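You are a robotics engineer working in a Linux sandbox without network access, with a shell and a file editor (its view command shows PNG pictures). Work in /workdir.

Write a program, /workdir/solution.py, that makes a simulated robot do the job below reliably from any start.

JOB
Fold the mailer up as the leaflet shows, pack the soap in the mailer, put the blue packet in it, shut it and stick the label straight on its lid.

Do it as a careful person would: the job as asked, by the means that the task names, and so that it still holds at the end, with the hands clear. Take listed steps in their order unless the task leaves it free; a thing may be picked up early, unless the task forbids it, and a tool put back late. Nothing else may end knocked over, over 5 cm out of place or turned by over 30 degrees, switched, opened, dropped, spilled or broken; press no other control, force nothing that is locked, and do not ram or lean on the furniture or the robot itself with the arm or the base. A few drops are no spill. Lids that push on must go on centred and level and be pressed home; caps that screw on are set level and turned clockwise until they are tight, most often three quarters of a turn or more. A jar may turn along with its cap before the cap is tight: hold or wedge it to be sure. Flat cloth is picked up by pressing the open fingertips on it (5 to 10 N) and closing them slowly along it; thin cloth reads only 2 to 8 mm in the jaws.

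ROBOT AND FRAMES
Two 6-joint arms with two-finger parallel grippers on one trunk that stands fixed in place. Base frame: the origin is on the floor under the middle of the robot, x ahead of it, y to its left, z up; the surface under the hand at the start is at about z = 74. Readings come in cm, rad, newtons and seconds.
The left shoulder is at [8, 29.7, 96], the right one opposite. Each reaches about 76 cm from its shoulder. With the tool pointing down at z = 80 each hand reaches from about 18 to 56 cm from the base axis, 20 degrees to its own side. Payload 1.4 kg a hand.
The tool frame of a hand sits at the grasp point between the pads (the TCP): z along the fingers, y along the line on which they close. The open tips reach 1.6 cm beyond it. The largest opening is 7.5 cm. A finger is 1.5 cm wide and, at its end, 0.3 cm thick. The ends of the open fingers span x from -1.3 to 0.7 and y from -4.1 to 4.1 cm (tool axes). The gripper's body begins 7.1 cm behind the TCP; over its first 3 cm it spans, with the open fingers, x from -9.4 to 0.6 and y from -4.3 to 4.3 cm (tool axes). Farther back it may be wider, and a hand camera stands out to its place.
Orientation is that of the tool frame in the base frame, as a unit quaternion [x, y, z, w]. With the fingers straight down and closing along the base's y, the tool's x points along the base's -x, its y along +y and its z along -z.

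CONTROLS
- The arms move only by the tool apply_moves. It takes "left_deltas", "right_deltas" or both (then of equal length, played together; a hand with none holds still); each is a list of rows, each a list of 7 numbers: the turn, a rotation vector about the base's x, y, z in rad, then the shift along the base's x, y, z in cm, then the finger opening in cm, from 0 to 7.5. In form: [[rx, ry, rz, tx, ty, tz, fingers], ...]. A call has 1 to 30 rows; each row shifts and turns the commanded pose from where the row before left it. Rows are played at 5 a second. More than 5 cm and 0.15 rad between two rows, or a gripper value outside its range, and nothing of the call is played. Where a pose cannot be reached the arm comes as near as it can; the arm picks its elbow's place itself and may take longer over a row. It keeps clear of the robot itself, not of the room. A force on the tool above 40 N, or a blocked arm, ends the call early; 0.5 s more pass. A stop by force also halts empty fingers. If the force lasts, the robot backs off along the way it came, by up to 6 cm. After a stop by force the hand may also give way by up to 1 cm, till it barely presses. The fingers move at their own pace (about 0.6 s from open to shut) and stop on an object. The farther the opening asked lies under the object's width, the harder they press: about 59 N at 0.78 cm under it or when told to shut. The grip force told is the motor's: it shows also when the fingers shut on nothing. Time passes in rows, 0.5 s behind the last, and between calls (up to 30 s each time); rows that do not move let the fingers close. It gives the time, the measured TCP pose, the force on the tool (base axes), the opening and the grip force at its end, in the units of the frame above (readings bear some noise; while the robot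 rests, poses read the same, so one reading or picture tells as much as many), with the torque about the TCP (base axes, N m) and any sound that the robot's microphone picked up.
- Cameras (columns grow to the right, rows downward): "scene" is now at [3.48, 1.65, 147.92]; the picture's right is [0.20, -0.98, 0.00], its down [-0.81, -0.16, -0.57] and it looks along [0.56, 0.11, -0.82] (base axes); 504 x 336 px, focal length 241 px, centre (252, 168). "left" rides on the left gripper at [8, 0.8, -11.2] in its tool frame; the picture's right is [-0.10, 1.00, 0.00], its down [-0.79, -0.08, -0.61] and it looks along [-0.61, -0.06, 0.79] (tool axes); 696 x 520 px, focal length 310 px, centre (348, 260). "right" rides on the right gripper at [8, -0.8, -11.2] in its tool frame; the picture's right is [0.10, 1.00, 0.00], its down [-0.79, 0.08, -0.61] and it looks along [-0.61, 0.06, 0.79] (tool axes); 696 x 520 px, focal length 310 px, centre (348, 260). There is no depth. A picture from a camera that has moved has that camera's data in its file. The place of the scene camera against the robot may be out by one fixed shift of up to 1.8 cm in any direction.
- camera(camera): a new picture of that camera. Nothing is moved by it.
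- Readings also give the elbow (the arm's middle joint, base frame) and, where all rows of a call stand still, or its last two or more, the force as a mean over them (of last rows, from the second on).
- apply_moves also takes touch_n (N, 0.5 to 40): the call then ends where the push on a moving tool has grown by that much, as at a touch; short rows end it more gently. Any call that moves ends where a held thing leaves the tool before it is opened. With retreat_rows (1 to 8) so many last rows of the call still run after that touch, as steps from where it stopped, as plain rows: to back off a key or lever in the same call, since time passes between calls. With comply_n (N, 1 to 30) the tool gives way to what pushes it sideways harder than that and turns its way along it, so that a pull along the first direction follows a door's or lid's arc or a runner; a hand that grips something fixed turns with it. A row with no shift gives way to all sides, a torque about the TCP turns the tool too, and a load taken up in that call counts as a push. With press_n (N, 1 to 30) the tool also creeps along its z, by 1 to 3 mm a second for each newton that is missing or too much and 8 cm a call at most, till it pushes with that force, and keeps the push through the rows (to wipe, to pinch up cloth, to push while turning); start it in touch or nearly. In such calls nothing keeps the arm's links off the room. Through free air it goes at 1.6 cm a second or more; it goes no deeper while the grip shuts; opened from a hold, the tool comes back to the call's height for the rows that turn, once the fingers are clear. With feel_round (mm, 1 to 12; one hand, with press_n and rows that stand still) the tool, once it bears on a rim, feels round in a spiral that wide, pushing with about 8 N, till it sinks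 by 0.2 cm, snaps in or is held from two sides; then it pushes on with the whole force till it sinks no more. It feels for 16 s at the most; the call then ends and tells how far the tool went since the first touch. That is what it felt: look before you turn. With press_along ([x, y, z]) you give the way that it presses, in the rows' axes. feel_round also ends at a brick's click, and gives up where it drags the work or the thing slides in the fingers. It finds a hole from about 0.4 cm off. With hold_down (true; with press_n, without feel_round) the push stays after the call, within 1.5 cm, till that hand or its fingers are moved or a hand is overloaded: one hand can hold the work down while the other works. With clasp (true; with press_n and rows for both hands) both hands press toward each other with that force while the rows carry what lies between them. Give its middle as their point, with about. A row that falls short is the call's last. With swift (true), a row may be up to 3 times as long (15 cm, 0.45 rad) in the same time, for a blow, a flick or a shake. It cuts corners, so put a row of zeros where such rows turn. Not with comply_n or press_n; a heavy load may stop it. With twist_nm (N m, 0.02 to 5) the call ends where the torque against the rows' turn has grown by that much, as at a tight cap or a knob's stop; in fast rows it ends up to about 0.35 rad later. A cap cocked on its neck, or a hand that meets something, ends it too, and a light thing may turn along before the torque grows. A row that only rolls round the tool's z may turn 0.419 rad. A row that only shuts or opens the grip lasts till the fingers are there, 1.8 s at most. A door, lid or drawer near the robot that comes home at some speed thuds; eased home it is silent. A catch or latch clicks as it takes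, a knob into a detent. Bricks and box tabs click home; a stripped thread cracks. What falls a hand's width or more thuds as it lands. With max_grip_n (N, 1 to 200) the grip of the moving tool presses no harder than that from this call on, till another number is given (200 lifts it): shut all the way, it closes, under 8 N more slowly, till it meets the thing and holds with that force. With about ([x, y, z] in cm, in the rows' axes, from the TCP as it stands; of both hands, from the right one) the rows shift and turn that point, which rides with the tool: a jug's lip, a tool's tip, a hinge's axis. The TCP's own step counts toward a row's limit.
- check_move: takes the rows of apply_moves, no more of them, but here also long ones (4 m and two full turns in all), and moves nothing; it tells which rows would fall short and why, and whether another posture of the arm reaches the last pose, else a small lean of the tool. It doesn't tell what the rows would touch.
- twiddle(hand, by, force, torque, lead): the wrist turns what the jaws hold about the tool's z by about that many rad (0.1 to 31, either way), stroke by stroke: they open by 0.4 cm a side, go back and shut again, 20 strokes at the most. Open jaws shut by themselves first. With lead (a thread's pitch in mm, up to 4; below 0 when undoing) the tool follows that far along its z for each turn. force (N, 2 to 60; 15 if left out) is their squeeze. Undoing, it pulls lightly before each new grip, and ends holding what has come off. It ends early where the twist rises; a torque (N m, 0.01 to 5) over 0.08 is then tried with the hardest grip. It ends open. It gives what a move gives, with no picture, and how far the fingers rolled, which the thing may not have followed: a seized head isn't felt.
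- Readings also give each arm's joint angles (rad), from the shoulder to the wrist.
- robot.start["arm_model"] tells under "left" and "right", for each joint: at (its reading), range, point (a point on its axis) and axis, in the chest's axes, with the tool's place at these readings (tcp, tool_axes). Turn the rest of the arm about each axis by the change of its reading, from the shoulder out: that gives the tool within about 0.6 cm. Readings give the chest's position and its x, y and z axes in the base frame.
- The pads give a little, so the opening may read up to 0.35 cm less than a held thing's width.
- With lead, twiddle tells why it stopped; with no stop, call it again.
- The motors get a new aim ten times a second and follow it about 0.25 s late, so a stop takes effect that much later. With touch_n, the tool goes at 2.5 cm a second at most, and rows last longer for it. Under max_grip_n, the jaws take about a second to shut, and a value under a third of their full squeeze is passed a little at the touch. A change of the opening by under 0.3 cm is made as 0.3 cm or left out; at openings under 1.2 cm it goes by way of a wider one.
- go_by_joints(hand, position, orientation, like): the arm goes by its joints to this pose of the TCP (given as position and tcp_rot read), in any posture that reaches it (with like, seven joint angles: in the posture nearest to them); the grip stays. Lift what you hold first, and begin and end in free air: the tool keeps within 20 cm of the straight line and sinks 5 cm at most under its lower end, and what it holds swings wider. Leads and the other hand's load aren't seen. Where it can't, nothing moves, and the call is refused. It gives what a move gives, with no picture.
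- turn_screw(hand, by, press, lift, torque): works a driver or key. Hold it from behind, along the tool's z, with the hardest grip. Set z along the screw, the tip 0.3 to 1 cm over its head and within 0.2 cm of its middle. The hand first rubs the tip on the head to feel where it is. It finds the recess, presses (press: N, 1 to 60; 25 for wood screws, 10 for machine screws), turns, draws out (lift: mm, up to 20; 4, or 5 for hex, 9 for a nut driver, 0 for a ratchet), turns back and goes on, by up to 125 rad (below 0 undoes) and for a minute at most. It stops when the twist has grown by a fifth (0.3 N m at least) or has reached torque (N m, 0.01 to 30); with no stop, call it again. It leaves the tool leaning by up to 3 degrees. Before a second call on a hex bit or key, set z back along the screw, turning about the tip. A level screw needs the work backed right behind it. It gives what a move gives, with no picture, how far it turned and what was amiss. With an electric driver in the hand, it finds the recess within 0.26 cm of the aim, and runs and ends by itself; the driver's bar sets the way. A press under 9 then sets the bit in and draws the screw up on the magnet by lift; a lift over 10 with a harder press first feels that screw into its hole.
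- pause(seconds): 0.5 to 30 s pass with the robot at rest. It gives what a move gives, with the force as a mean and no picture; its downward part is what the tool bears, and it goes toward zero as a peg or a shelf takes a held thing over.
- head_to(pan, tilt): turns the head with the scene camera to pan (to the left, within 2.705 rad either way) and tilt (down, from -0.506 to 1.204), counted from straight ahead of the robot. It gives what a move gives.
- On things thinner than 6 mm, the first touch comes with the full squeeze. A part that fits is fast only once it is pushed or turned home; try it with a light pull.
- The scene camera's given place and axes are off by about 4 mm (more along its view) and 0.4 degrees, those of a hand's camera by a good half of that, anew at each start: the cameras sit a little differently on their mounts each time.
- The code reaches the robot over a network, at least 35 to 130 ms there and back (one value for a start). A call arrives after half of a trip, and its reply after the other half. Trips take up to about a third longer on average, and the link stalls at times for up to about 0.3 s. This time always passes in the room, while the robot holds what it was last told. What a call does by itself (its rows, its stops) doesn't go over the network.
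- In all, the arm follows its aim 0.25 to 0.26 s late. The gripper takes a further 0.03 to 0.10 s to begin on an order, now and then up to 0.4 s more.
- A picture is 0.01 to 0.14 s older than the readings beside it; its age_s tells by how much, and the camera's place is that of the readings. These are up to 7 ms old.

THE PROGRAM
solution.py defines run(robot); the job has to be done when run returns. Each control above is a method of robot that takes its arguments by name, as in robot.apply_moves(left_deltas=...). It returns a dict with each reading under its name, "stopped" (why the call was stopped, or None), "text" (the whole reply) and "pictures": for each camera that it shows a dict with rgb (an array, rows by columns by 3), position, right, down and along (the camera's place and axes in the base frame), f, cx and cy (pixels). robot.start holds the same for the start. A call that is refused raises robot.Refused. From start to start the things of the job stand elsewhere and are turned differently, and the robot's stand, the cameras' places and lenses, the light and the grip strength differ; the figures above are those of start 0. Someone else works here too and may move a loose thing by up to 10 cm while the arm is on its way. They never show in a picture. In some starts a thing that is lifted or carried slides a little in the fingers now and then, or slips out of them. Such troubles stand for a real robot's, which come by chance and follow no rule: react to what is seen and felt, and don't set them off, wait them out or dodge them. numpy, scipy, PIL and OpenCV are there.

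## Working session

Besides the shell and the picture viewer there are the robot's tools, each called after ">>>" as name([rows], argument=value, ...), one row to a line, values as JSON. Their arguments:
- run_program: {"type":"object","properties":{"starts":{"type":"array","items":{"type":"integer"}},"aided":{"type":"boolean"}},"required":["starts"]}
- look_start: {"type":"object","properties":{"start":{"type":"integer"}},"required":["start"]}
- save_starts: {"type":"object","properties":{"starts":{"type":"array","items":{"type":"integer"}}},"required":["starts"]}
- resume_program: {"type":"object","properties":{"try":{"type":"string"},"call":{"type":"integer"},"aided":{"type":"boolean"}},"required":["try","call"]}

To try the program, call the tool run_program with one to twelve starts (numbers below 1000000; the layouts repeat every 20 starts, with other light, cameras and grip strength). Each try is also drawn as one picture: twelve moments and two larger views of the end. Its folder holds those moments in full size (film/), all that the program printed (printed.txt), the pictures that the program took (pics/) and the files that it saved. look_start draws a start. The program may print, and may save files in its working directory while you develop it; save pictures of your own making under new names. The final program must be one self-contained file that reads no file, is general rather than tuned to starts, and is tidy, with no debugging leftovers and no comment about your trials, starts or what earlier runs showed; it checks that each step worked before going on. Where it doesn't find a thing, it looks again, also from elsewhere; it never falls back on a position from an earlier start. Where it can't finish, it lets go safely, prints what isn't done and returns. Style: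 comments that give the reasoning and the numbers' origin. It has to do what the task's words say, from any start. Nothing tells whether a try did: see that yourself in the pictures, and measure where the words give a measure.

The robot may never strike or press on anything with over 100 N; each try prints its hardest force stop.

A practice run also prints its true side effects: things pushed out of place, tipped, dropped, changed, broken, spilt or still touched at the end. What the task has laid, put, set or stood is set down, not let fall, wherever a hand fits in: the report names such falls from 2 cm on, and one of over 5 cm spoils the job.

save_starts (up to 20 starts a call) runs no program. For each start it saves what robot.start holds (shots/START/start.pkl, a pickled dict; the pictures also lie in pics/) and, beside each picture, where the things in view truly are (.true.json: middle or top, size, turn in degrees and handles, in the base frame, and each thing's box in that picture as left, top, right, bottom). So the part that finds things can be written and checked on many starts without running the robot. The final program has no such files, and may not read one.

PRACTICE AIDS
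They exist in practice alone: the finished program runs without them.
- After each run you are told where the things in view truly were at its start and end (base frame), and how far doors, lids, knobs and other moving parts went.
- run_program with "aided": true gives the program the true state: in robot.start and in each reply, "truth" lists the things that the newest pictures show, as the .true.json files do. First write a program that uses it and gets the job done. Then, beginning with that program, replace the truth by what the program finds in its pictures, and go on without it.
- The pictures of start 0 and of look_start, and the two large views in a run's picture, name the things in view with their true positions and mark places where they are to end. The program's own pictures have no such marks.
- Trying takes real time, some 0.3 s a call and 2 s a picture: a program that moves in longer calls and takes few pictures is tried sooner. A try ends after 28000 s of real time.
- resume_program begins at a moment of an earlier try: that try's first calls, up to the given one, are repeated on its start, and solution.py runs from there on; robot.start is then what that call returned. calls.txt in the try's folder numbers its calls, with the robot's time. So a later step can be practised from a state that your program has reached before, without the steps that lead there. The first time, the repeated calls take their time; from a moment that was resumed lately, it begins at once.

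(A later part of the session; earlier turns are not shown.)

```bash
cd /workdir && cat dev/x_054.py; cat dev/dbg.py; cat dev/mk.sh dev/dry dev/lg dev/lay.py dev/vv.py dev/sheet.py
```

```text
def hand(x,y,z,yaw=0,lean=0,pitch=0,gap=0,tip=0.0,finger=0,up=0):
    """finger=1: outer finger's inner face at the point, -1 inner finger"""
    return shift(x,y,z)@rz(yaw)@ry(lean)@rx(pitch)@rz(90)@DOWN@shift(-tip,finger*gap/2,up-TIP),gap
MX=np.diag([-1.,1,1,1]); MY=np.diag([1.,-1,1,1])
def place(m,arm,way):
    return [(None if T is None else m.frame@(T if arm.side<0 else MX@T@MY),g) for T,g in way]
def tipof(m,arm,tip=0,finger=0):
    T=inv(m.frame)@arm.here
    if arm.side>0: T=MX@T@MY
    return at(T,[tip,-finger*arm.gap/2,TIP])
def tm(rig):
    t=truth(rig.reply)
    if 'x' in t: t.update(x=t['x']+0.45,y=t['y']-0.22)
    rig.mailer=(rig.mailer or Mailer(0,0,0)).changed(t); return rig.mailer
def press(rig,arm,n,rows=6):
    rig.note(rig.robot.apply_moves(**{arm.name+'_deltas':[[0]*6+[arm.gap_command]]*rows},press_n=n,press_along=[0,0,-1],hold_down=True)); rep(rig,'press',arm); tm(rig)
def to(rig,arm,h):
    rig.travel(arm,*place(rig.mailer,arm,[h])[0]); tm(rig)
def do(rig,m,arm,way,speed=4,tag='',**o):
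    r=rig.follow({arm:place(m,arm,way)},speed,**o); rep(rig,tag,arm); tm(rig)
    if r and 'touch_n' not in o: raise Failed(r)
    return r
def pressing(m,points,gap=0,yaws=range(-180,180,15),tilts=((0,12),(7,12),(-7,12),(0,19),(0,6))):
    return [(0.04*np.hypot(lean,pitch-12)+0.15*k,[(m.frame@hand(x,y,.3,yaw,lean,pitch,gap,TOE)[0],gap)]) for k,(x,y) in enumerate(points) for yaw in yaws for lean,pitch in tilts if not(gap and lean)]
def hold(rig,arm,points,beside=(),states=(),gap=0,n=25,up=3):
    (T,_),=rig.choose(arm,pressing(rig.mailer,[(-arm.side*x,y) for x,y in points],gap),[rig.mailer.changed(ch(**s)) for s in states],beside)
    rig.travel(arm,shift(z=up)@T,gap); rig.go(arm,shift(z=0.3)@T,speed=6); press(rig,arm,n); arm.busy=True
def unhold(rig,arm,z=3):
    rig.go(arm,shift(z=z)@arm.aim); arm.command=arm.reading.copy(); arm.busy=False; rep(rig,'unhold'); tm(rig)
def under(rig,arm,panel,finger):
    m=tm(rig); T=inv(m.placements()[panel])@arm.here
    if arm.side>0: T=MX@T@MY
    return at(T,[[HEEL,-finger*arm.gap/2,TIP],[TOE,-finger*arm.gap/2,TIP]]).ravel()
def drag(rig,goal,p):
    for _ in range(4):
        m=tm(rig); e=np.array(goal)-[m['x'],m['y'],m['yaw']]
        if np.hypot(*e[:2])<1.5 and abs(e[2])<5: break
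        e=e*[1.1,1.1,1+3/p[0]]+np.r_[1.0*unit(e[:2]),0]
        ms=[m.changed(dict(zip(('x','y','yaw'),e*t+[m['x'],m['y'],m['yaw']]))) for t in np.linspace(0,1,5)]
        W={}
        for a in rig.arms: W[a]=rig.choose(a,[(c,[(k.frame@inv(m.frame)@w[0][0],0) for k in ms]) for c,w in pressing(m,[(-a.side*p[0],p[1])])],ms,W.get(rig.left,()))
        for a in rig.arms: rig.travel(a,shift(z=3)@W[a][0][0],0); a.busy=True
        rig.follow({a:[(shift(z=.3)@W[a][0][0],0)] for a in rig.arms})
        rig.follow({a:[(None,None)]*5+[(shift(z=.3)@T,0) for T,_ in W[a][1:]]+[(None,None)] for a in rig.arms},4,press_n=5,press_along=[0,0,-1])
        rig.follow({a:[(shift(z=3)@a.here,0)] for a in rig.arms}); rep(rig,'dragged')
        for a in rig.arms: a.command=a.reading.copy(); a.busy=False
        ex(rig,x=goal[0],y=goal[1],yaw=goal[2])
def blocks3(rig):
    rig.blocks=dict(feeder=Block(on_table(59.3,-26,-86),(12,11.8,7.5)),leaflet=Block(on_table(74,-5,0),(8,36,21)))
def arc(x,y0,r,w,s=1): return x,y0+s*r*np.cos(np.radians(w)),0.15+r*np.sin(np.radians(w))
def flift(rig,arm,E,panel,hinge,angles,holder=None,comp=1.8,clear=0.03,gap=5,lean=8,pitch=0,tw=4,tip=HEEL):
    """E: flat-blank frame on the edge, x outward"""
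    m=tm(rig); z0=0; Hg=PANELS[hinge][1]
    def H(d,z,w=0,lean=lean,pitch=pitch,tip=tip,tw=tw,up=0):
        T,g=hand(d,0,z+z0,tw,lean,pitch,gap,tip,1,up); p=at(E,[0,0,0.1])
        return shift(*(at(Hg@rx(w)@inv(Hg),p)-p))@E@T,g
    to(rig,arm,H(0.7,3))
    if not rig.other(arm).busy: holder(place(m,arm,[H(0,0,w) for w in (0,*angles)]+[H(0,0,w,42,12+.4*w) for w in (30,50,70)]))
    rig.follow({arm:place(m,arm,[H(0.7,0.6)])}); rig.settle(arm,place(m,arm,[H(0.7,0.6)])[0][0])
    rig.follow({arm:place(m,arm,[H(0.7,-0.7)])},0.7,touch_n=4)
    z0=tipof(m,arm,tip,1)[2]
    do(rig,m,arm,[H(0.7,clear),H(0.05,clear),H(-comp,clear+0.05*comp)],1.5,f'z0 {z0:.2f} push'); log('    ',under(rig,arm,panel,1))
    for w in angles:
        do(rig,m,arm,[H(-comp,clear+0.05*comp,w)],4,f'w{w}'); u=under(rig,arm,panel,1); log('    ',u)
        if min(u[2],u[5])>0.6: break
    do(rig,m,arm,[H(-comp,0,w*0.75),H(0,0,w*0.6),H(1.5,0,w*0.6)],5,'rel')
    return H
def ch(**st):
    o={}
    for k,v in st.items():
        k=k.replace('fe','front ear').replace('be','back ear').replace('P','+').replace('M','-')
        for kk in ([k] if k in PANELS or k in('x','y','yaw') else [k+'+',k+'-']): o[kk]=v
    return o
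def ex(rig,**st):
    rig.mailer=rig.mailer.changed(ch(**st)); tm(rig)
def need(rig,**st):
    ex(rig,**st)
    for k,v in ch(**st).items():
        if tm(rig)[k]<0.6*v: raise Failed(k)
def pushing(m,arm,panel,u,v,yaw,lean,pitch,gap=0,finger=0,beyond=0.0):
    """a finger touching the outer face of a panel, tip over flat point (u,v) (right-hand numbers)"""
    P=m.placements()[panel]
    T=place(m,arm,[hand(0,0,0,yaw,lean,pitch,gap,0,finger)])[0][0]
    T=shift(*(at(P,[-arm.side*u,v,0])-m.frame[:3,3]))@T
    B=HAND_BALLS[HAND_BALLS[:,4]==finger*arm.side] if finger else HAND_BALLS[HAND_BALLS[:,4]!=0]
    p=at(inv(P)@T,B[:,:3]+np.outer(B[:,4],[0,gap/2,0])); n,o=PANEL_SIDES[panel]
    over=(p[:,:2]@n.T-o).max(1)<0.5*B[:,3]
    return shift(*(P[:3,2]*(beyond-np.max((p[:,2]+B[:,3])[over],initial=0))))@T,gap
def A(w,g=0,r=2.6): return hand(*arc(5,-5.15,r,w,-1),90,w-90,30,g)
def grab(rig,o,w,goal):
    m=tm(rig); f=m['front']
    to(rig,o,A(f,4,7.5)); do(rig,m,o,[A(f,4),(None,0),(None,0),(None,0)],6,'pinch',max_grip_n=25); o.busy=True
    m=m.changed(dict(zip(('x','y','yaw'),goal))); do(rig,m,o,[A(w),(shift(z=-.3)@A(w)[0],0)],6,'carry'); ex(rig,x=m['x'],y=m['y'],yaw=m['yaw'],front=w)
    return m
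def letgo(rig,o,m,w):
    do(rig,m,o,[A(w),A(w,3)],6,'open'); do(rig,m,o,[A(w,3,8)],6,'letgo'); o.busy=False
def keyed(t,table):
    K=np.array(table,float); return [np.interp(t,K[:,0],c) for c in K.T[1:]]
def ears(rig,arm):
    tag='-' if arm.side>0 else '+'
    for ear,v,K in(('back ear',6.5,[(0,10,42,0),(50,3,34,29),(95,-4,33,32),(142,-4,29,39)]),('front ear',-6.6,[(0,34,33,21),(50,33,18,21),(95,35,10,40),(142,70,10,40)])):
        m=tm(rig); way=[pushing(m.changed({ear+tag:w}),arm,ear+tag,13.0,v,*keyed(w,K)) for w in [-15,*range(0,150,18)]]; T,g=way[0]
        rig.travel(arm,shift(*m.frame[:3,:3]@[-2*arm.side,0,2])@T,g); rig.go(arm,T,speed=6)
        rig.follow({arm:way[1:]},7); rep(rig,ear,arm)
        need(rig,**{ear+tag:120}); rig.wait(6)
        rig.follow({arm:way[:3:-1]},8); ex(rig,**{ear+tag:85}); tm(rig)
        rig.go(arm,shift(*(m.frame[:3,:3]@[-4*arm.side,0,3]))@arm.aim); rep(rig,'up'); tm(rig)
    snap(rig,arm,'a')
def sidestate(phi):
    k=max(phi-90,0); return dict(side=min(phi,90),rim=min(0.6*k,90),inner=k-min(0.6*k,90))
def sidepoint(phi,u,y,z=0):
    return at(Mailer(0,0,0).changed(ch(**sidestate(phi))).placements()['inner+'],[u,y,z])-[0,0,TABLE]
def handle(rig,name):
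    return [at(inv(rig.mailer.frame),np.array(t['handles'][0])+[.45,-.22,0]) for t in rig.reply.get('truth',[]) if TN.get(t['name'][7:])==name]
def S(st,out=0,u=19.1):
    if np.isscalar(st): st=(st,0,0)
    phi=sum(st); P=Mailer(0,0,0).changed(ch(side=st[0],rim=st[1],inner=st[2])).placements()['inner+']
    lean=np.interp(phi,[0,60,90,150,200,240],[52,28,15,8,8,0]); gap=np.interp(phi,[50,110,200,245],[0,6.5,6.5,4.5])
    return hand(*(at(P,[u,-2,np.interp(phi,[0,110],[-1.6,-0.25])-out])-[0,0,TABLE]),0,lean,np.interp(phi,[0,120,220],[3,16,24]),gap,0,-1)
def raise_side(rig,arm,m):
    o=rig.other(arm); f=tm(rig)["front"]
    def tilted(t,h): return shift(x=-20)@ry(-t)@shift(x=20)@h[0],h[1]
    def tilto(t,h): return shift(x=20)@ry(t)@shift(x=-20)@h[0],h[1]
    to(rig,arm,tilted(13,S(0,0,23)))
    do(rig,m,o,[tilto(13,A(f-6))],5,'tilt'); snap(rig,arm,'a')
    do(rig,m,arm,[tilted(13,S(-3)),tilted(13,S(12))],6,'in')
    rig.follow({arm:place(m,arm,[tilted(13*(1-k),S(12+48*k)) for k in(.25,.5,.75,1)]),o:place(m,o,[tilto(13-14.5*k,A(f+(91-f)*k)) for k in(.25,.5,.75,1)])},6); rep(rig,'down',o,arm); ex(rig,front=90)
def earhold(rig,arm,n=10):
    tag='-' if arm.side>0 else '+'; m=tm(rig)
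    def H(mm,dz=0,dg=0):
        P=mm.changed(dict(x=0,y=0,yaw=0)).placements()
        a,b=[at(P[e+tag],[-arm.side*12.5,s*9.33,0.15])*[-arm.side,1,1]-[0,0,TABLE] for e,s in(('front ear',-1),('back ear',1))]
        d=b-a
        return hand(*((a+b)/2+dz*UP),np.degrees(np.arctan2(d[1],d[0])),0,16,np.linalg.norm(d)-0.3+dg)
    to(rig,arm,H(m,1.5)); rig.settle(arm,place(m,arm,[H(m,1.0)])[0][0]); snap(rig,arm,'a')
    do(rig,m,arm,[H(m,0)],2,'touch')
    for t in(.5,1): do(rig,m,arm,[H(m.changed({k:m[k]+t*(92-m[k]) for k in('front','back','front ear'+tag,'back ear'+tag)}),-0.15*t)],2,'in')
    press(rig,arm,n); arm.busy=True; snap(rig,arm,'a')
def roll(rig,arm,m,K):
    K=np.array(K)
    for a,b in zip(K,K[1:]):
        for half in np.linspace(a,b,7)[1:].reshape(2,3,3):
            do(rig,m,arm,[S(s) for s in half],6,f'p{half[-1].sum():.0f}')
def Q(g,z=2.3,y=-1.6): return hand(9,y,z,0,0,24,g)
def click(rig,arm,m):
    c=rig.clicks-DRY
    for g,z in((3,1.9),(2.2,1.8),(1.35,2.2)): do(rig,m,arm,[Q(g,z),(None,None)],3,f'g{g}',max_grip_n=45)
    for n in(7,7,10):
        do(rig,m,arm,[Q(0)]+[(None,None)]*8,4,'shut',max_grip_n=n); log(rig.reply.get(arm.name+'_grasp_force'))
        for k in range(1,4):
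            if rig.clicks>c: break
            do(rig,m,arm,[Q(0,2.3-.5*k),(None,None)],2,'down')
        do(rig,m,arm,[(None,1.5)],4,'open'); do(rig,m,arm,[Q(1.5)],4,'up')
        if rig.clicks>c: return snap(rig,arm,'a')
    raise Failed('click')
def leave(rig,arm,m):
    tag='-' if arm.side>0 else '+'
    do(rig,m,arm,[(None,4)],6,'open'); do(rig,m,arm,[Q(4,9)],6,'up'); ex(rig,**{k+tag:90 for k in('side','rim','inner')})
def walls(rig):
    L,R=rig.arms; m=tm(rig); b=m['back']
    def G(d,gap,out=0,lean=-20): T,g=hand(*arc(4.5,5.15,15.55,b,-1),90,lean,35,gap,0,-1,d/.82); return shift(y=-out)@shift(x=.7*d)@T,g
    to(rig,R,G(-2,4,1.2,-10))
    (T,_),=rig.choose(L,pressing(m,[(-4,17)]),[m.changed(dict(back=0))])
    rig.travel(L,shift(*(m.frame[:3,1]*-1.0+8*UP))@T,0); rig.go(L,shift(z=.3)@T,speed=6); rep(rig,'rock'); L.busy=True
    do(rig,m,R,[G(0.8,4,1.2,-10),G(2.7,3.8,0.2)],6,'under'); R.busy=True
    unhold(rig,L,9); to(rig,L,hand(22,12,12,0,20,15))
    do(rig,m,R,[(None,0)]*4,4,'pinch',max_grip_n=25); assert DRY or R.gap>0.15
    F=lambda w,r,g=0: hand(*arc(4.5,-5.15,r,w,-1),90,w-90,35,g)
    m=m.changed(dict(zip('xy',at(m.frame,[0,1.5,0]))))
    do(rig,m,R,[F(70,4.2),F(90,4.2)],6,'up')
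    m=m.changed(dict(x=34.5,y=5,yaw=-99)); do(rig,m,R,[F(90,4.2)],8,'carry'); ex(rig,x=34.5,y=5,yaw=-99)
    do(rig,m,R,[F(90,1.5)],1.5,'seat',touch_n=5); r=tipof(m,R)[2]-.15; log('r',r,under(rig,R,'front',0))
    for w in(110,130,146):
        do(rig,m,R,[F(w-8,r),F(w,r)],6,f'w{w}')
    rig.wait(10); snap(rig,L,'a')
    do(rig,m,R,[F(w,r) for w in (130,110,88)],6,'back'); ex(rig,front=88)
    B=lambda w,x=5.5: hand(*arc(x,5.15,np.interp(w,[100,130],[15.6,11]),w),0,np.interp(w,[30,130],[48,8]),np.interp(w,[30,80],[15,0]),0,TOE)
    to(rig,L,hand(11,21.5,4,0,48,15,0,TOE))
    do(rig,m,R,[(None,3)],6,'open'); do(rig,m,R,[F(88,8,3)],6,'rel'); R.busy=False; need(rig,front=80); keep(rig,'front'); L.busy=True
    hold(rig,R,[(17.5,0),(18.5,-2)],place(m,L,[B(w) for w in(60,90,120,148)]),[dict(back=w) for w in range(60,141,10)],2.5); m=tm(rig)
    do(rig,m,L,[hand(9.5,22,2,0,48,15,0,TOE),hand(5.5,22,2,0,48,15,0,TOE)]+[B(w) for w in range(28,149,10)],8,'over')
    rig.wait(10); snap(rig,None,'a')
    do(rig,m,L,[B(w) for w in range(140,60,-10)],8,'rel'); L.busy=False; need(rig,back=80); unhold(rig,R); rig.wait(); tm(rig); keep(rig,'back')
def raise_side2(rig,arm,m):
    o=rig.other(arm)
    def tilted(t,h,s=1): return shift(x=-9.5*s)@ry(-t*s)@shift(x=9.5*s)@h[0],h[1]
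    to(rig,arm,tilted(9,S(0,0,23)))
    do(rig,m,o,[tilted(9,Q(0),-1)],5,'tilt'); snap(rig,arm,'a')
    do(rig,m,arm,[tilted(9,S(-3)),tilted(9,S(12))],6,'in')
    rig.follow({arm:place(m,arm,[tilted(9*(1-k),S(12+48*k)) for k in(.25,.5,.75,1)]),o:place(m,o,[tilted(9-9*k,Q(0,2.3-.3*k),-1) for k in(.25,.5,.75,1)])},6); rep(rig,'down',o,arm)
def true_thing(rig,name):
    if DRY: return {'soap':on_table(57.1,25.3,-99),'blue packet':on_table(35.8,36.7,-66),'label':on_table(54.3,-26.1,-86)}[name]
    snap(rig,None,'a'); t,=[t for t in rig.robot.cam['truth'] if t['name']==name]
    return on_table(t['centre'][0]+.45,t['centre'][1]-.22,t['yaw'])
def transfer(rig,arm,P,size,across,goals):
    """across: 0 = fingers close along the thing's x, 90 = along its y"""
    width=size[across//90]; opts=[]
    for flip in(0,180):
        for pitch in range(-30,46,15):
            for lean in(0,5,-5,10,-10):
                G=hand(0,0,0.45+0.8*abs(np.sin(np.radians(pitch)))+width/2*abs(np.sin(np.radians(lean))),across+flip,lean,pitch)[0]
                opts+=[(0.02*abs(pitch-10)+0.08*abs(lean),[(P@G,7.5),(g@G,width+.8),(shift(z=7.5)@g@G,width+.8),(P@G@shift(z=-6),7.5)]) for g in goals]
    (A_,_),(B,gap),_,(U,_)=rig.choose(arm,opts); log('   ',near(rig,arm,B,gap,4))
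    rig.travel(arm,U,7.5); snap(rig,arm,'a'); rig.go(arm,A_,speed=8)
    rig.follow({arm:[(None,0)]*10},max_grip_n=7.5); rep(rig,'grip',arm); arm.busy=True
    rig.go(arm,U,carrying=True); snap(rig,arm,'a')
    rig.travel(arm,shift(z=7.5)@B,speed=15); snap(rig,arm,'a'); rig.go(arm,shift(z=.8)@B,speed=8); rig.go(arm,shift(z=-.5)@B,speed=1.5,touch_n=4); rep(rig,'set',arm)
    rig.follow({arm:[(None,gap)]*2}); rig.go(arm,shift(z=7)@B); rep(rig,'packed',arm); snap(rig,arm,'a'); arm.busy=False; tm(rig)
def overfold(rig,arm,panel,u,v,K,off,rest=84,start=-18):
    m=tm(rig); way=[pushing(m.changed({panel:w}),arm,panel,u,v,*keyed(w,K)) for w in [start,*range(18,150,18)]]; T,g=way[0]
    rig.travel(arm,shift(*m.frame[:3,:3]@(np.array(off)*[-arm.side,1,1]))@T,g); rig.go(arm,T,speed=6)
    for k in(1,3,5,7): rig.push(arm,way[k:k+2]); rep(rig,panel,arm)
    need(rig,**{panel:120}); rig.wait(6); snap(rig,None,'a')
    rig.follow({arm:way[:2:-1]},8); ex(rig,**{panel:rest})
    rig.go(arm,shift(*m.frame[:3,:3]@(np.array(off)*[-arm.side,1,1]))@arm.aim); rep(rig,'up'); tm(rig)
def LP(g=0,d=0): return hand(6.3+d,5.15,9.3+.5*d,90,0,72,g)
WING=[(0,95,8,42),(50,95,-5,42),(95,95,-36,42),(142,85,-55,42)]
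def flaps(rig):
    L,R=rig.arms; m=tm(rig)
    to(rig,L,LP(4,7)); do(rig,m,L,[LP(4)],8,'in'); do(rig,m,L,[(None,0)]*5,6,'pinch',max_grip_n=40); do(rig,m,L,[(shift(z=-.5)@LP()[0],0)],6,'down'); L.busy=True
    overfold(rig,R,'wing+',11.9,15.3,WING,(3,0,1))
    overfold(rig,R,'tuck',3,24.1,[(0,90,-35,30),(50,90,-35,30),(142,90,-25,30)],(1,0,2.5),start=-10); keep(rig,'tuck')
    do(rig,m,L,[LP()],6,'up'); do(rig,m,L,[(None,3)],6,'open'); do(rig,m,L,[LP(3,8)],8,'out'); L.busy=False
    m=grab(rig,R,90,(39,4,-90))
    overfold(rig,L,'wing-',11.9,15.3,WING,(3,0,1)); letgo(rig,R,m,90); keep(rig,'flaps')
def wedge(lid,lean,gap,pitch=48,e=2.6,x=1.5):
    P=Mailer(0,0,0).changed(dict(back=90,lid=lid)).placements()['lid']
    return hand(*(at(P,[x,TUCK_Y-e,0])-[0,0,TABLE]),90,lean,pitch,gap,TOE,1)
def shut(rig,arm):
    m=tm(rig); T,_=wedge(-4,20,3.6,e=2.3)
    def step(tag,way,speed=5,**o): do(rig,m,arm,way,speed,tag,**o); log('      e',TUCK_Y-under(rig,arm,'lid',1)[4])
    to(rig,arm,(shift(0,.5,4.5)@T,3.6)); step('at',[(T,3.6)])
    step('pinch',[wedge(0,2+18*t,2.3+1.3*t) for t in(.75,.5,.25,0)],max_grip_n=40); snap(rig,arm,'a')
    for ws in((10,20),(30,40),(50,)):
        step(f'lid{ws[-1]}',[wedge(w,2-w,2.3) for w in ws],6); snap(rig,arm,'a')
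    for w in(60,70,80): step(f'lid{w}',[wedge(w,-47,2.3)],4)
    snap(rig,arm,'a'); ex(rig,lid=76,tuck=100)
    step('open',[wedge(82,-38,2.9),wedge(82,-28,3.4,40)]); step('open',[wedge(82,-12,5,30),wedge(83,2,5,15)],6); snap(rig,arm,'a')
    step('down',[wedge(88,2,5,15)],4)
    for w in range(92,108,2):
        do(rig,m,arm,[wedge(w,2,5,15),(None,None)],1,f'home{w}')
        if arm.force[2]>22: break
    snap(rig,arm,'a'); rig.wait(5)
    do(rig,m,arm,[(shift(z=8)@wedge(90,2,5,15)[0],5)],5,'up'); ex(rig,lid=90,tuck=90); snap(rig,arm,'a'); rig.wait(3); rep(rig,'shut'); arm.busy=False; keep(rig,'shut')
def lab(rig,tag):
    for t in rig.reply.get('truth',[]):
        if t['name'].startswith('label'): log('   ',tag,{k:v for k,v in t.items() if k not in('box',)})
def label(rig,P,e=60,phi=-15,flip=-1):
    L,R=rig.arms; m=tm(rig)
    def G(F,y,z,e,g): return F@shift(0,y,z)@rx(-e)@rz(phi)@hand(0,0,0,-90*flip,90*flip,0,g,0,flip)[0],g
    F=P@shift(0,-3.75,7.5); c,s=np.cos(np.radians(e)),np.sin(np.radians(e))
    def step(tag,way,speed=4,**o): rig.follow({R:way},speed,**o); rep(rig,tag,R); lab(rig,tag); snap(rig,R,'a')
    rig.travel(R,*G(F,1.5*c-2.5,-1.5*s+1,e,4))
    step('in',[G(F,1.5*c-1,-1.5*s,e,4),G(F,1.5*c+.1,-1.5*s,e,4)])
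    step('hook',[G(F,1.35,0,e,4)],2)
    step('shut',[G(F,1.4,0.2,e,g) for g in(3,2,1,0,0,0,0)],5,max_grip_n=30)
    step('peel',[G(F,7.5-6.1*np.cos(w),6.1*np.sin(w),e,0) for w in(.25,.5)],3)
    step('peel',[G(F,7.5-r*np.cos(w),r*np.sin(w),e,0) for r,w in((6.2,.75),(6.6,.9),(10,.95))],3); snap(rig,None,'a'); R.busy=True
    F=m.frame@shift(1.7,3.9,5.6); e=35
    arcp=lambda w,r=6.1,z=0,g=0: G(F,-r*np.cos(np.radians(w)),z+r*np.sin(np.radians(w)),e,g)
    rig.travel(R,*arcp(e,z=2.5),speed=12); step('over',[arcp(e,z=1)]); snap(rig,None,'a')
    W=rig.choose(L,[(c,[(m.frame@shift(y=y)@inv(m.frame)@shift(z=5.3)@w[0][0],w[0][1]) for y in(0,-2)]+[(shift(0,5,11.3)@w[0][0],0)]) for c,w in pressing(m,[(1.7,2.6)],0,range(-180,180,30),[(l,p) for l in(-30,-15,0,15,30) for p in(12,25,38)])],beside=[arcp(6,g=2),arcp(e),arcp(20,14,g=2)])[:2]
    rig.travel(L,shift(0,5,6)@W[0][0],W[0][1]); snap(rig,L,'a')
    step('touch',[arcp(e),arcp(e-6)],2); step('lay',[arcp(w) for w in(22,15,8)],3); snap(rig,L,'a')
    for T,g in W:
        rig.follow({L:[(shift(z=1)@L.here,g),(shift(z=1)@T,g)]}); rig.go(L,shift(z=-1.5)@T,speed=2,touch_n=8); rep(rig,'press',L)
    step('open',[arcp(8,g=g) for g in(1,2,2)]); step('out',[arcp(5,9,g=2),arcp(20,14,g=2)],3); R.busy=False
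    rig.travel(R,rig.rest_pose(R)); snap(rig,L,'a')
    for y in(-2,-3.5):
        T=m.frame@shift(y=y)@inv(m.frame)@W[1][0]
        rig.follow({L:[(shift(z=1)@L.here,g),(shift(z=1)@T,g)]}); rig.go(L,shift(z=-1.5)@T,speed=2,touch_n=8); rep(rig,'press',L)
    rig.go(L,shift(z=8)@T); snap(rig,L,'a'); lab(rig,'end')
import pickle, os, time
np.set_printoptions(precision=2,suppress=True,linewidth=220)
def log(*a):
    if DRY: return print(*a) if '!!' in str(a[0]) else None
    with open('log.txt','a') as f: print(*[round(float(x),2) if isinstance(x,(float,np.floating)) else x for x in a],file=f)
TN={'front wall':'front','back wall':'back','lid':'lid','tuck flap':'tuck'}
for _s,_t in(('right','+'),('left','-')):
    for _a,_b in(('front ear','front ear'),('back ear','back ear'),('lid wing','wing'),('outer wall','side'),('wall top','rim'),('inner wall','inner')): TN[_s+' '+_a]=_b+_t
def truth(reply):
    o={}; piv={}
    for t in reply.get('truth',[]):
        if t['name']=='mailer': o.update(x=t['centre'][0],y=t['centre'][1],yaw=t['yaw'],tilt=t['tilt'],z=round(t['centre'][2]-74.15,2))
        elif t['name'][7:] in TN: o[TN[t['name'][7:]]]=t['now']; piv[TN[t['name'][7:]]]=t['pivot']
    if 'x' in o and len(piv)>3 and o['tilt']<2:
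        pl=Mailer(0,0,0).changed({k:o[k] for k in piv}).placements(); A=[[0,0]]; B=[[o['x'],o['y']]]
        for k,p in piv.items():
            par,h,_=PANELS[k]; q=par; ok=True
            while q!='floor': ok&=q in piv; q=PANELS[q][0]
            if ok: A.append(at(pl[par],h[:3,3]+[0,15.435 if 'wing' in k else 7.8 if 'back ear' in k else -7.8 if 'front ear' in k else 0,0])[:2]); B.append(p[:2])
        A=np.array(A)@[1,1j]; B=np.array(B)@[1,1j]; r=np.sum((B-B.mean())*np.conj(A-A.mean()))+150*np.exp(1j*np.radians(o['yaw'])); r/=abs(r); c=B.mean()-r*A.mean()
        o.update(x=c.real,y=c.imag,yaw=np.degrees(np.angle(r)))
    return o
def ab(k): return k.replace('front ear','fe').replace('back ear','be')
def fmt(st): return ' '.join(f'{ab(k)}={v:.1f}' if k in('x','y','z','yaw') else f'{ab(k)}={v:.0f}' for k,v in sorted(st.items(),key=lambda kv:(kv[0] not in('x','y','yaw'),kv[0])) if abs(v)>(0.25 if k=='z' else 2.5) or k in('x','y'))
def rep(rig,tag,*arms):
    L=rig.reply
    ex=[l[:70] for l in L['text'].split('\n') if not l.startswith(('left','right','time','chest','head'))]
    s=''
    for a in arms:
        d,w=step_between(a.command,a.reading)
        s+=f" {a.name[0]}:e{np.round(d,1).tolist()} {np.degrees(np.linalg.norm(w)):.1f} F{np.round(a.force).astype(int).tolist()} g{a.gap}".replace(', ',',')
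    t=truth(L); c={k:v for k,v in t.items() if abs(v-LAST.get(k,0))>(0.35 if k in'xyz' else 1.9)}; LAST.update(c)
    log(f"{L.get('time'):.0f} {tag}{s} |",*[f'{ab(k)}={v:.1f}' if k in'xyz' else f'{ab(k)}={v:.0f}' for k,v in c.items()],*ex)
LAST={}
CHECK=False; SEEN=set()
class Spy:
    """counts calls and keeps every picture with its truth"""
    def __init__(s,robot,n=0): s._r=robot; s.start=robot.start; s.Refused=robot.Refused; s.n=n; s.cam=None
    def __getattr__(s,k):
        f=getattr(s._r,k)
        def g(**kw):
            if k=='apply_moves' and CHECK:
                s.n+=1; t=s._r.check_move(**{a:b for a,b in kw.items() if 'deltas' in a})['text']
                if t[:40] not in SEEN or 'short' in t: log('   CHECK',t[:300].replace('\n',' ')); SEEN.add(t[:40])
            s.n+=1; r=f(**kw)
            if k=='camera': s.cam=r
            if r.get('stopped') and r['stopped'][30:50] not in SEEN: SEEN.add(r['stopped'][30:50]); log('   STOP',r['stopped'])
            return r
        return g
def keep(rig,tag,**extra):
    if DRY: return print('keep',tag,rig.reply['time'])
    pickle.dump(dict(n=rig.robot.n,fix=rig.scene_fix,ms=rig.mailer and rig.mailer.state,blocks={k:(b.frame,b.size) for k,b in rig.blocks.items()},reply={k:v for k,v in rig.reply.items() if k!='pictures'},arms={a.name:dict(a.__dict__) for a in rig.arms},**extra),open(f'keep_{tag}.pkl','wb')); log('KEEP',tag,'call',rig.robot.n)
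def restore(robot,path):
    d=pickle.load(open('/workdir/runs/'+path,'rb'))
    rig=Rig.__new__(Rig); rig.robot=Spy(robot,d['n']); rig.scene_fix=d['fix']; rig.reply=d['reply']; rig.mailer=Mailer(0,0,0).changed(d['ms']) if d.get('ms') else None; rig.blocks={k:Block(*v) for k,v in d.get('blocks',{}).items()}
    rig.left,rig.right=Arm.__new__(Arm),Arm.__new__(Arm); rig.arms=rig.left,rig.right
    rig.left.busy=rig.right.busy=False; rig.clicks=0
    rig.left.__dict__.update(d['arms']['left']); rig.right.__dict__.update(d['arms']['right'])
    if DRY: robot.bind(rig)
    return rig,d
def snap(rig,arm,tag):
    if DRY: return
    v=rig.look(arm) if arm else rig.overview()
    pickle.dump(dict(rgb=v.rgb.astype(np.uint8),camera=v.camera,f=v.f,cx=v.centre[0]+.5,cy=v.centre[1]+.5,truth=rig.robot.cam.get('truth')),open(f'view_{rig.robot.n:03d}_{tag}.pkl','wb'))
    log('   pic',rig.robot.n); return v
def near(rig,arm,T,gap,n=3,skip=()):
    g=rig.gaps(arm,arm_balls(arm,T,gap)); B=np.vstack([HAND_BALLS,np.full((8,5),-30)])
    return f'slack {arm.slack(T):.2f} '+' '.join(f"{ab(k)}:{g[k].min():.1f}@{B[g[k].argmin(),0]:.0f},{TIP-B[g[k].argmin(),2]:.0f}" for k in sorted(g,key=lambda k:g[k].min()) [:n+len(skip)] if k not in skip)
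DRY=False
_follow=Rig.follow
def follow(s,ways,speed=10.0,**o):
    for arm,way in ways.items():
        worst=(9,'')
        for T,g in way:
            if T is None: continue
            g=arm.gap_command if g is None else g
            G=s.gaps(arm,arm_balls(arm,T,g)); G['table']=G['table'][len(HAND_BALLS)-24:]
            for k in G:
                if k not in PANELS and not(k=='arm' and len(ways)>1): worst=min(worst,(G[k].min(),k))
            worst=min(worst,(10*arm.slack(T),'slack'))
        if worst[0]<0:
            import traceback; log(f'   !! {arm.name} {worst[1]} {worst[0]:.1f}',[f'{f.name}:{f.line[:40]}' for f in traceback.extract_stack() if f.name not in('follow','go','do','to','travel')][-1])
    return _follow(s,ways,speed,**o)
Rig.follow=follow
class Fake:
    Refused=Exception; start=None
    def bind(s,rig): s.rig=rig; s.P={a.name:a.command.copy() for a in rig.arms}; s.g={a.name:a.gap_command for a in rig.arms}; s.t=0
    def reply(s,stop=None):
        r=dict(text='',stopped=stop,time=round(s.t))
        for n,T in s.P.items(): r.update({n+'_tcp_rot':Rotation.from_matrix(T[:3,:3]).as_quat(),n+'_position':T[:3,3].copy(),n+'_ft_force':[0,0,0],n+'_finger_gap':s.g[n]})
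        return r
    def pause(s,seconds): s.t+=seconds; return s.reply()
    def apply_moves(s,**k):
        for a in s.rig.arms:
            for r in k.get(a.name+'_deltas',[]):
                T=s.P[a.name]; s.P[a.name]=T=pose(cv2.Rodrigues(np.array(r[:3],float))[0]@T[:3,:3],T[:3,3]+r[3:6]); s.g[a.name]=r[6]; s.t+=.2
                if 'touch_n' in k and s.rig.gaps(a,arm_balls(a,a.to_true(T),r[6]))['table'].min()<0.1: return s.reply('touch')
        s.t+=.6; return s.reply()
def guarded(f):
    def g(robot):
        try: f(robot)
        except Exception:
            import traceback
            if DRY: raise
            log(''.join(traceback.format_exc().splitlines(True)[-6:]))
    return g
def resync(rig,n):
    if DRY: return
    rig.note(rig.robot.start); rig.robot.n=n
    for a in rig.arms: a.command=a.reading.copy(); a.gap_command=0 if a.gap<1.5 else a.gap
#!/bin/bash
cd /workdir; cat dev/lib/*.py dev/dbg.py "$@" > solution.py; python3 -c "import ast;ast.parse(open('solution.py').read())"
#!/bin/bash
cd /workdir; dev/mk.sh dev/x.py dev/e.py; python3 -c "
import solution as s; s.DRY=True; s.run(s.Fake())" 2>&1 | grep -v '^ *[~^]*$' | tail -${1:-25} | cut -c1-200
#!/bin/bash
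cd /workdir; d=$(ls -d runs/* | tail -1); echo $d; cat $d/log.txt | tail -n ${1:-200} | cut -c1-${2:-250}; tail -n 8 $d/printed.txt
import sys;sys.path.insert(0,'/workdir'); sys.path.insert(0,'/workdir/dev')
from solution import *
import json,glob,pickle
from PIL import Image
def things(s):
    o={}
    for f in glob.glob(f'/workdir/shots/{s}/pics/*.true.json'):
        for t in json.load(open(f))['things']: o[t['name']]=t
    return o
def scene(s):
    p=pickle.load(open(f'/workdir/shots/{s}/start.pkl','rb'))['pictures']['scene']; return View(p,camera_pose(p))
if __name__=='__main__':
    ims=[]; names={}
    for s in range(20):
        v=scene(s); im=v.top_view(v.rgb,TABLE).astype(np.uint8).copy()
        def P(p): return np.round((np.array(p)[...,:2]-MAP_ORIGIN)/MAP_STEP).astype(np.int32)
        for n,t in things(s).items():
            if not n.startswith('mailer') and 'size' in t:
                names.setdefault(n,t['size']); c=at(on_table(*t['centre'][:2],t.get('yaw',0)),np.array([[1,1,0],[-1,1,0],[-1,-1,0],[1,-1,0]])*t['size']/2); cv2.polylines(im,[P(c)],True,(255,255,0),1)
        cv2.circle(im,tuple(map(int,P([39,4]))),3,(255,0,255),-1)
        im=np.ascontiguousarray(im.transpose(1,0,2)[::-1,::-1][20:200,10:330]); cv2.putText(im,str(s),(2,14),0,.5,(255,255,255),2); ims.append(im)
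    print(names)
    Image.fromarray(np.vstack([np.hstack(ims[k:k+4]) for k in range(0,20,4)])).save('/workdir/v/s.png')
import sys;sys.path.insert(0,'/workdir')
from solution import *
import glob
from PIL import Image
def lv(run,n,start=''):
    f=sorted(glob.glob(f'/workdir/runs/{run:03d}_*{start}/view_{n:03d}*' if isinstance(n,int) else f'/workdir/runs/{run:03d}_*{start}/view_*{n}.pkl'))[0]
    return lf(f)
def lf(f):
    d=pickle.load(open(f,'rb')); v=View(d,d['camera']); v.truth=truth(dict(truth=d['truth'] or [])); v.things={t['name']:t for t in d['truth'] or []}; v.file=f; return v
def sv(im,n='a'): Image.fromarray(np.clip(im,0,255).astype(np.uint8)).save(f'/workdir/v/{n}.png')
import sys,glob,os
from PIL import Image,ImageDraw
# usage: sheet.py run out cols scale [names...]   (hand pictures are turned upright)
run=glob.glob(f'/workdir/runs/{int(sys.argv[1]):03d}_*')[0]; out=sys.argv[2]; cols=int(sys.argv[3]); sc=float(sys.argv[4])
fs=[]
for n in sys.argv[5:]: fs+=sorted(glob.glob(f'{run}/pics/{n}*.png'))
if not sys.argv[5:]: fs=[f for f in sorted(glob.glob(f'{run}/pics/*.png')) if '/000_' not in f]
ims=[Image.open(f) for f in fs]
w=int(max(i.width for i in ims)*sc);h=int(max(i.height for i in ims)*sc)
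W=Image.new('RGB',(w*cols,h*((len(fs)+cols-1)//cols)))
for i,(f,im) in enumerate(zip(fs,ims)):
    if 'scene' not in f: im=im.rotate(180)
    k=min(w/im.width,h/im.height); im=im.resize((int(im.width*k),int(im.height*k)),Image.LANCZOS)
    ImageDraw.Draw(im).text((3,3),os.path.basename(f),fill=(255,255,0)); W.paste(im,(w*(i%cols),h*(i//cols)))
W.save('/workdir/v/'+out+'.png'); print([os.path.basename(f) for f in fs])
```

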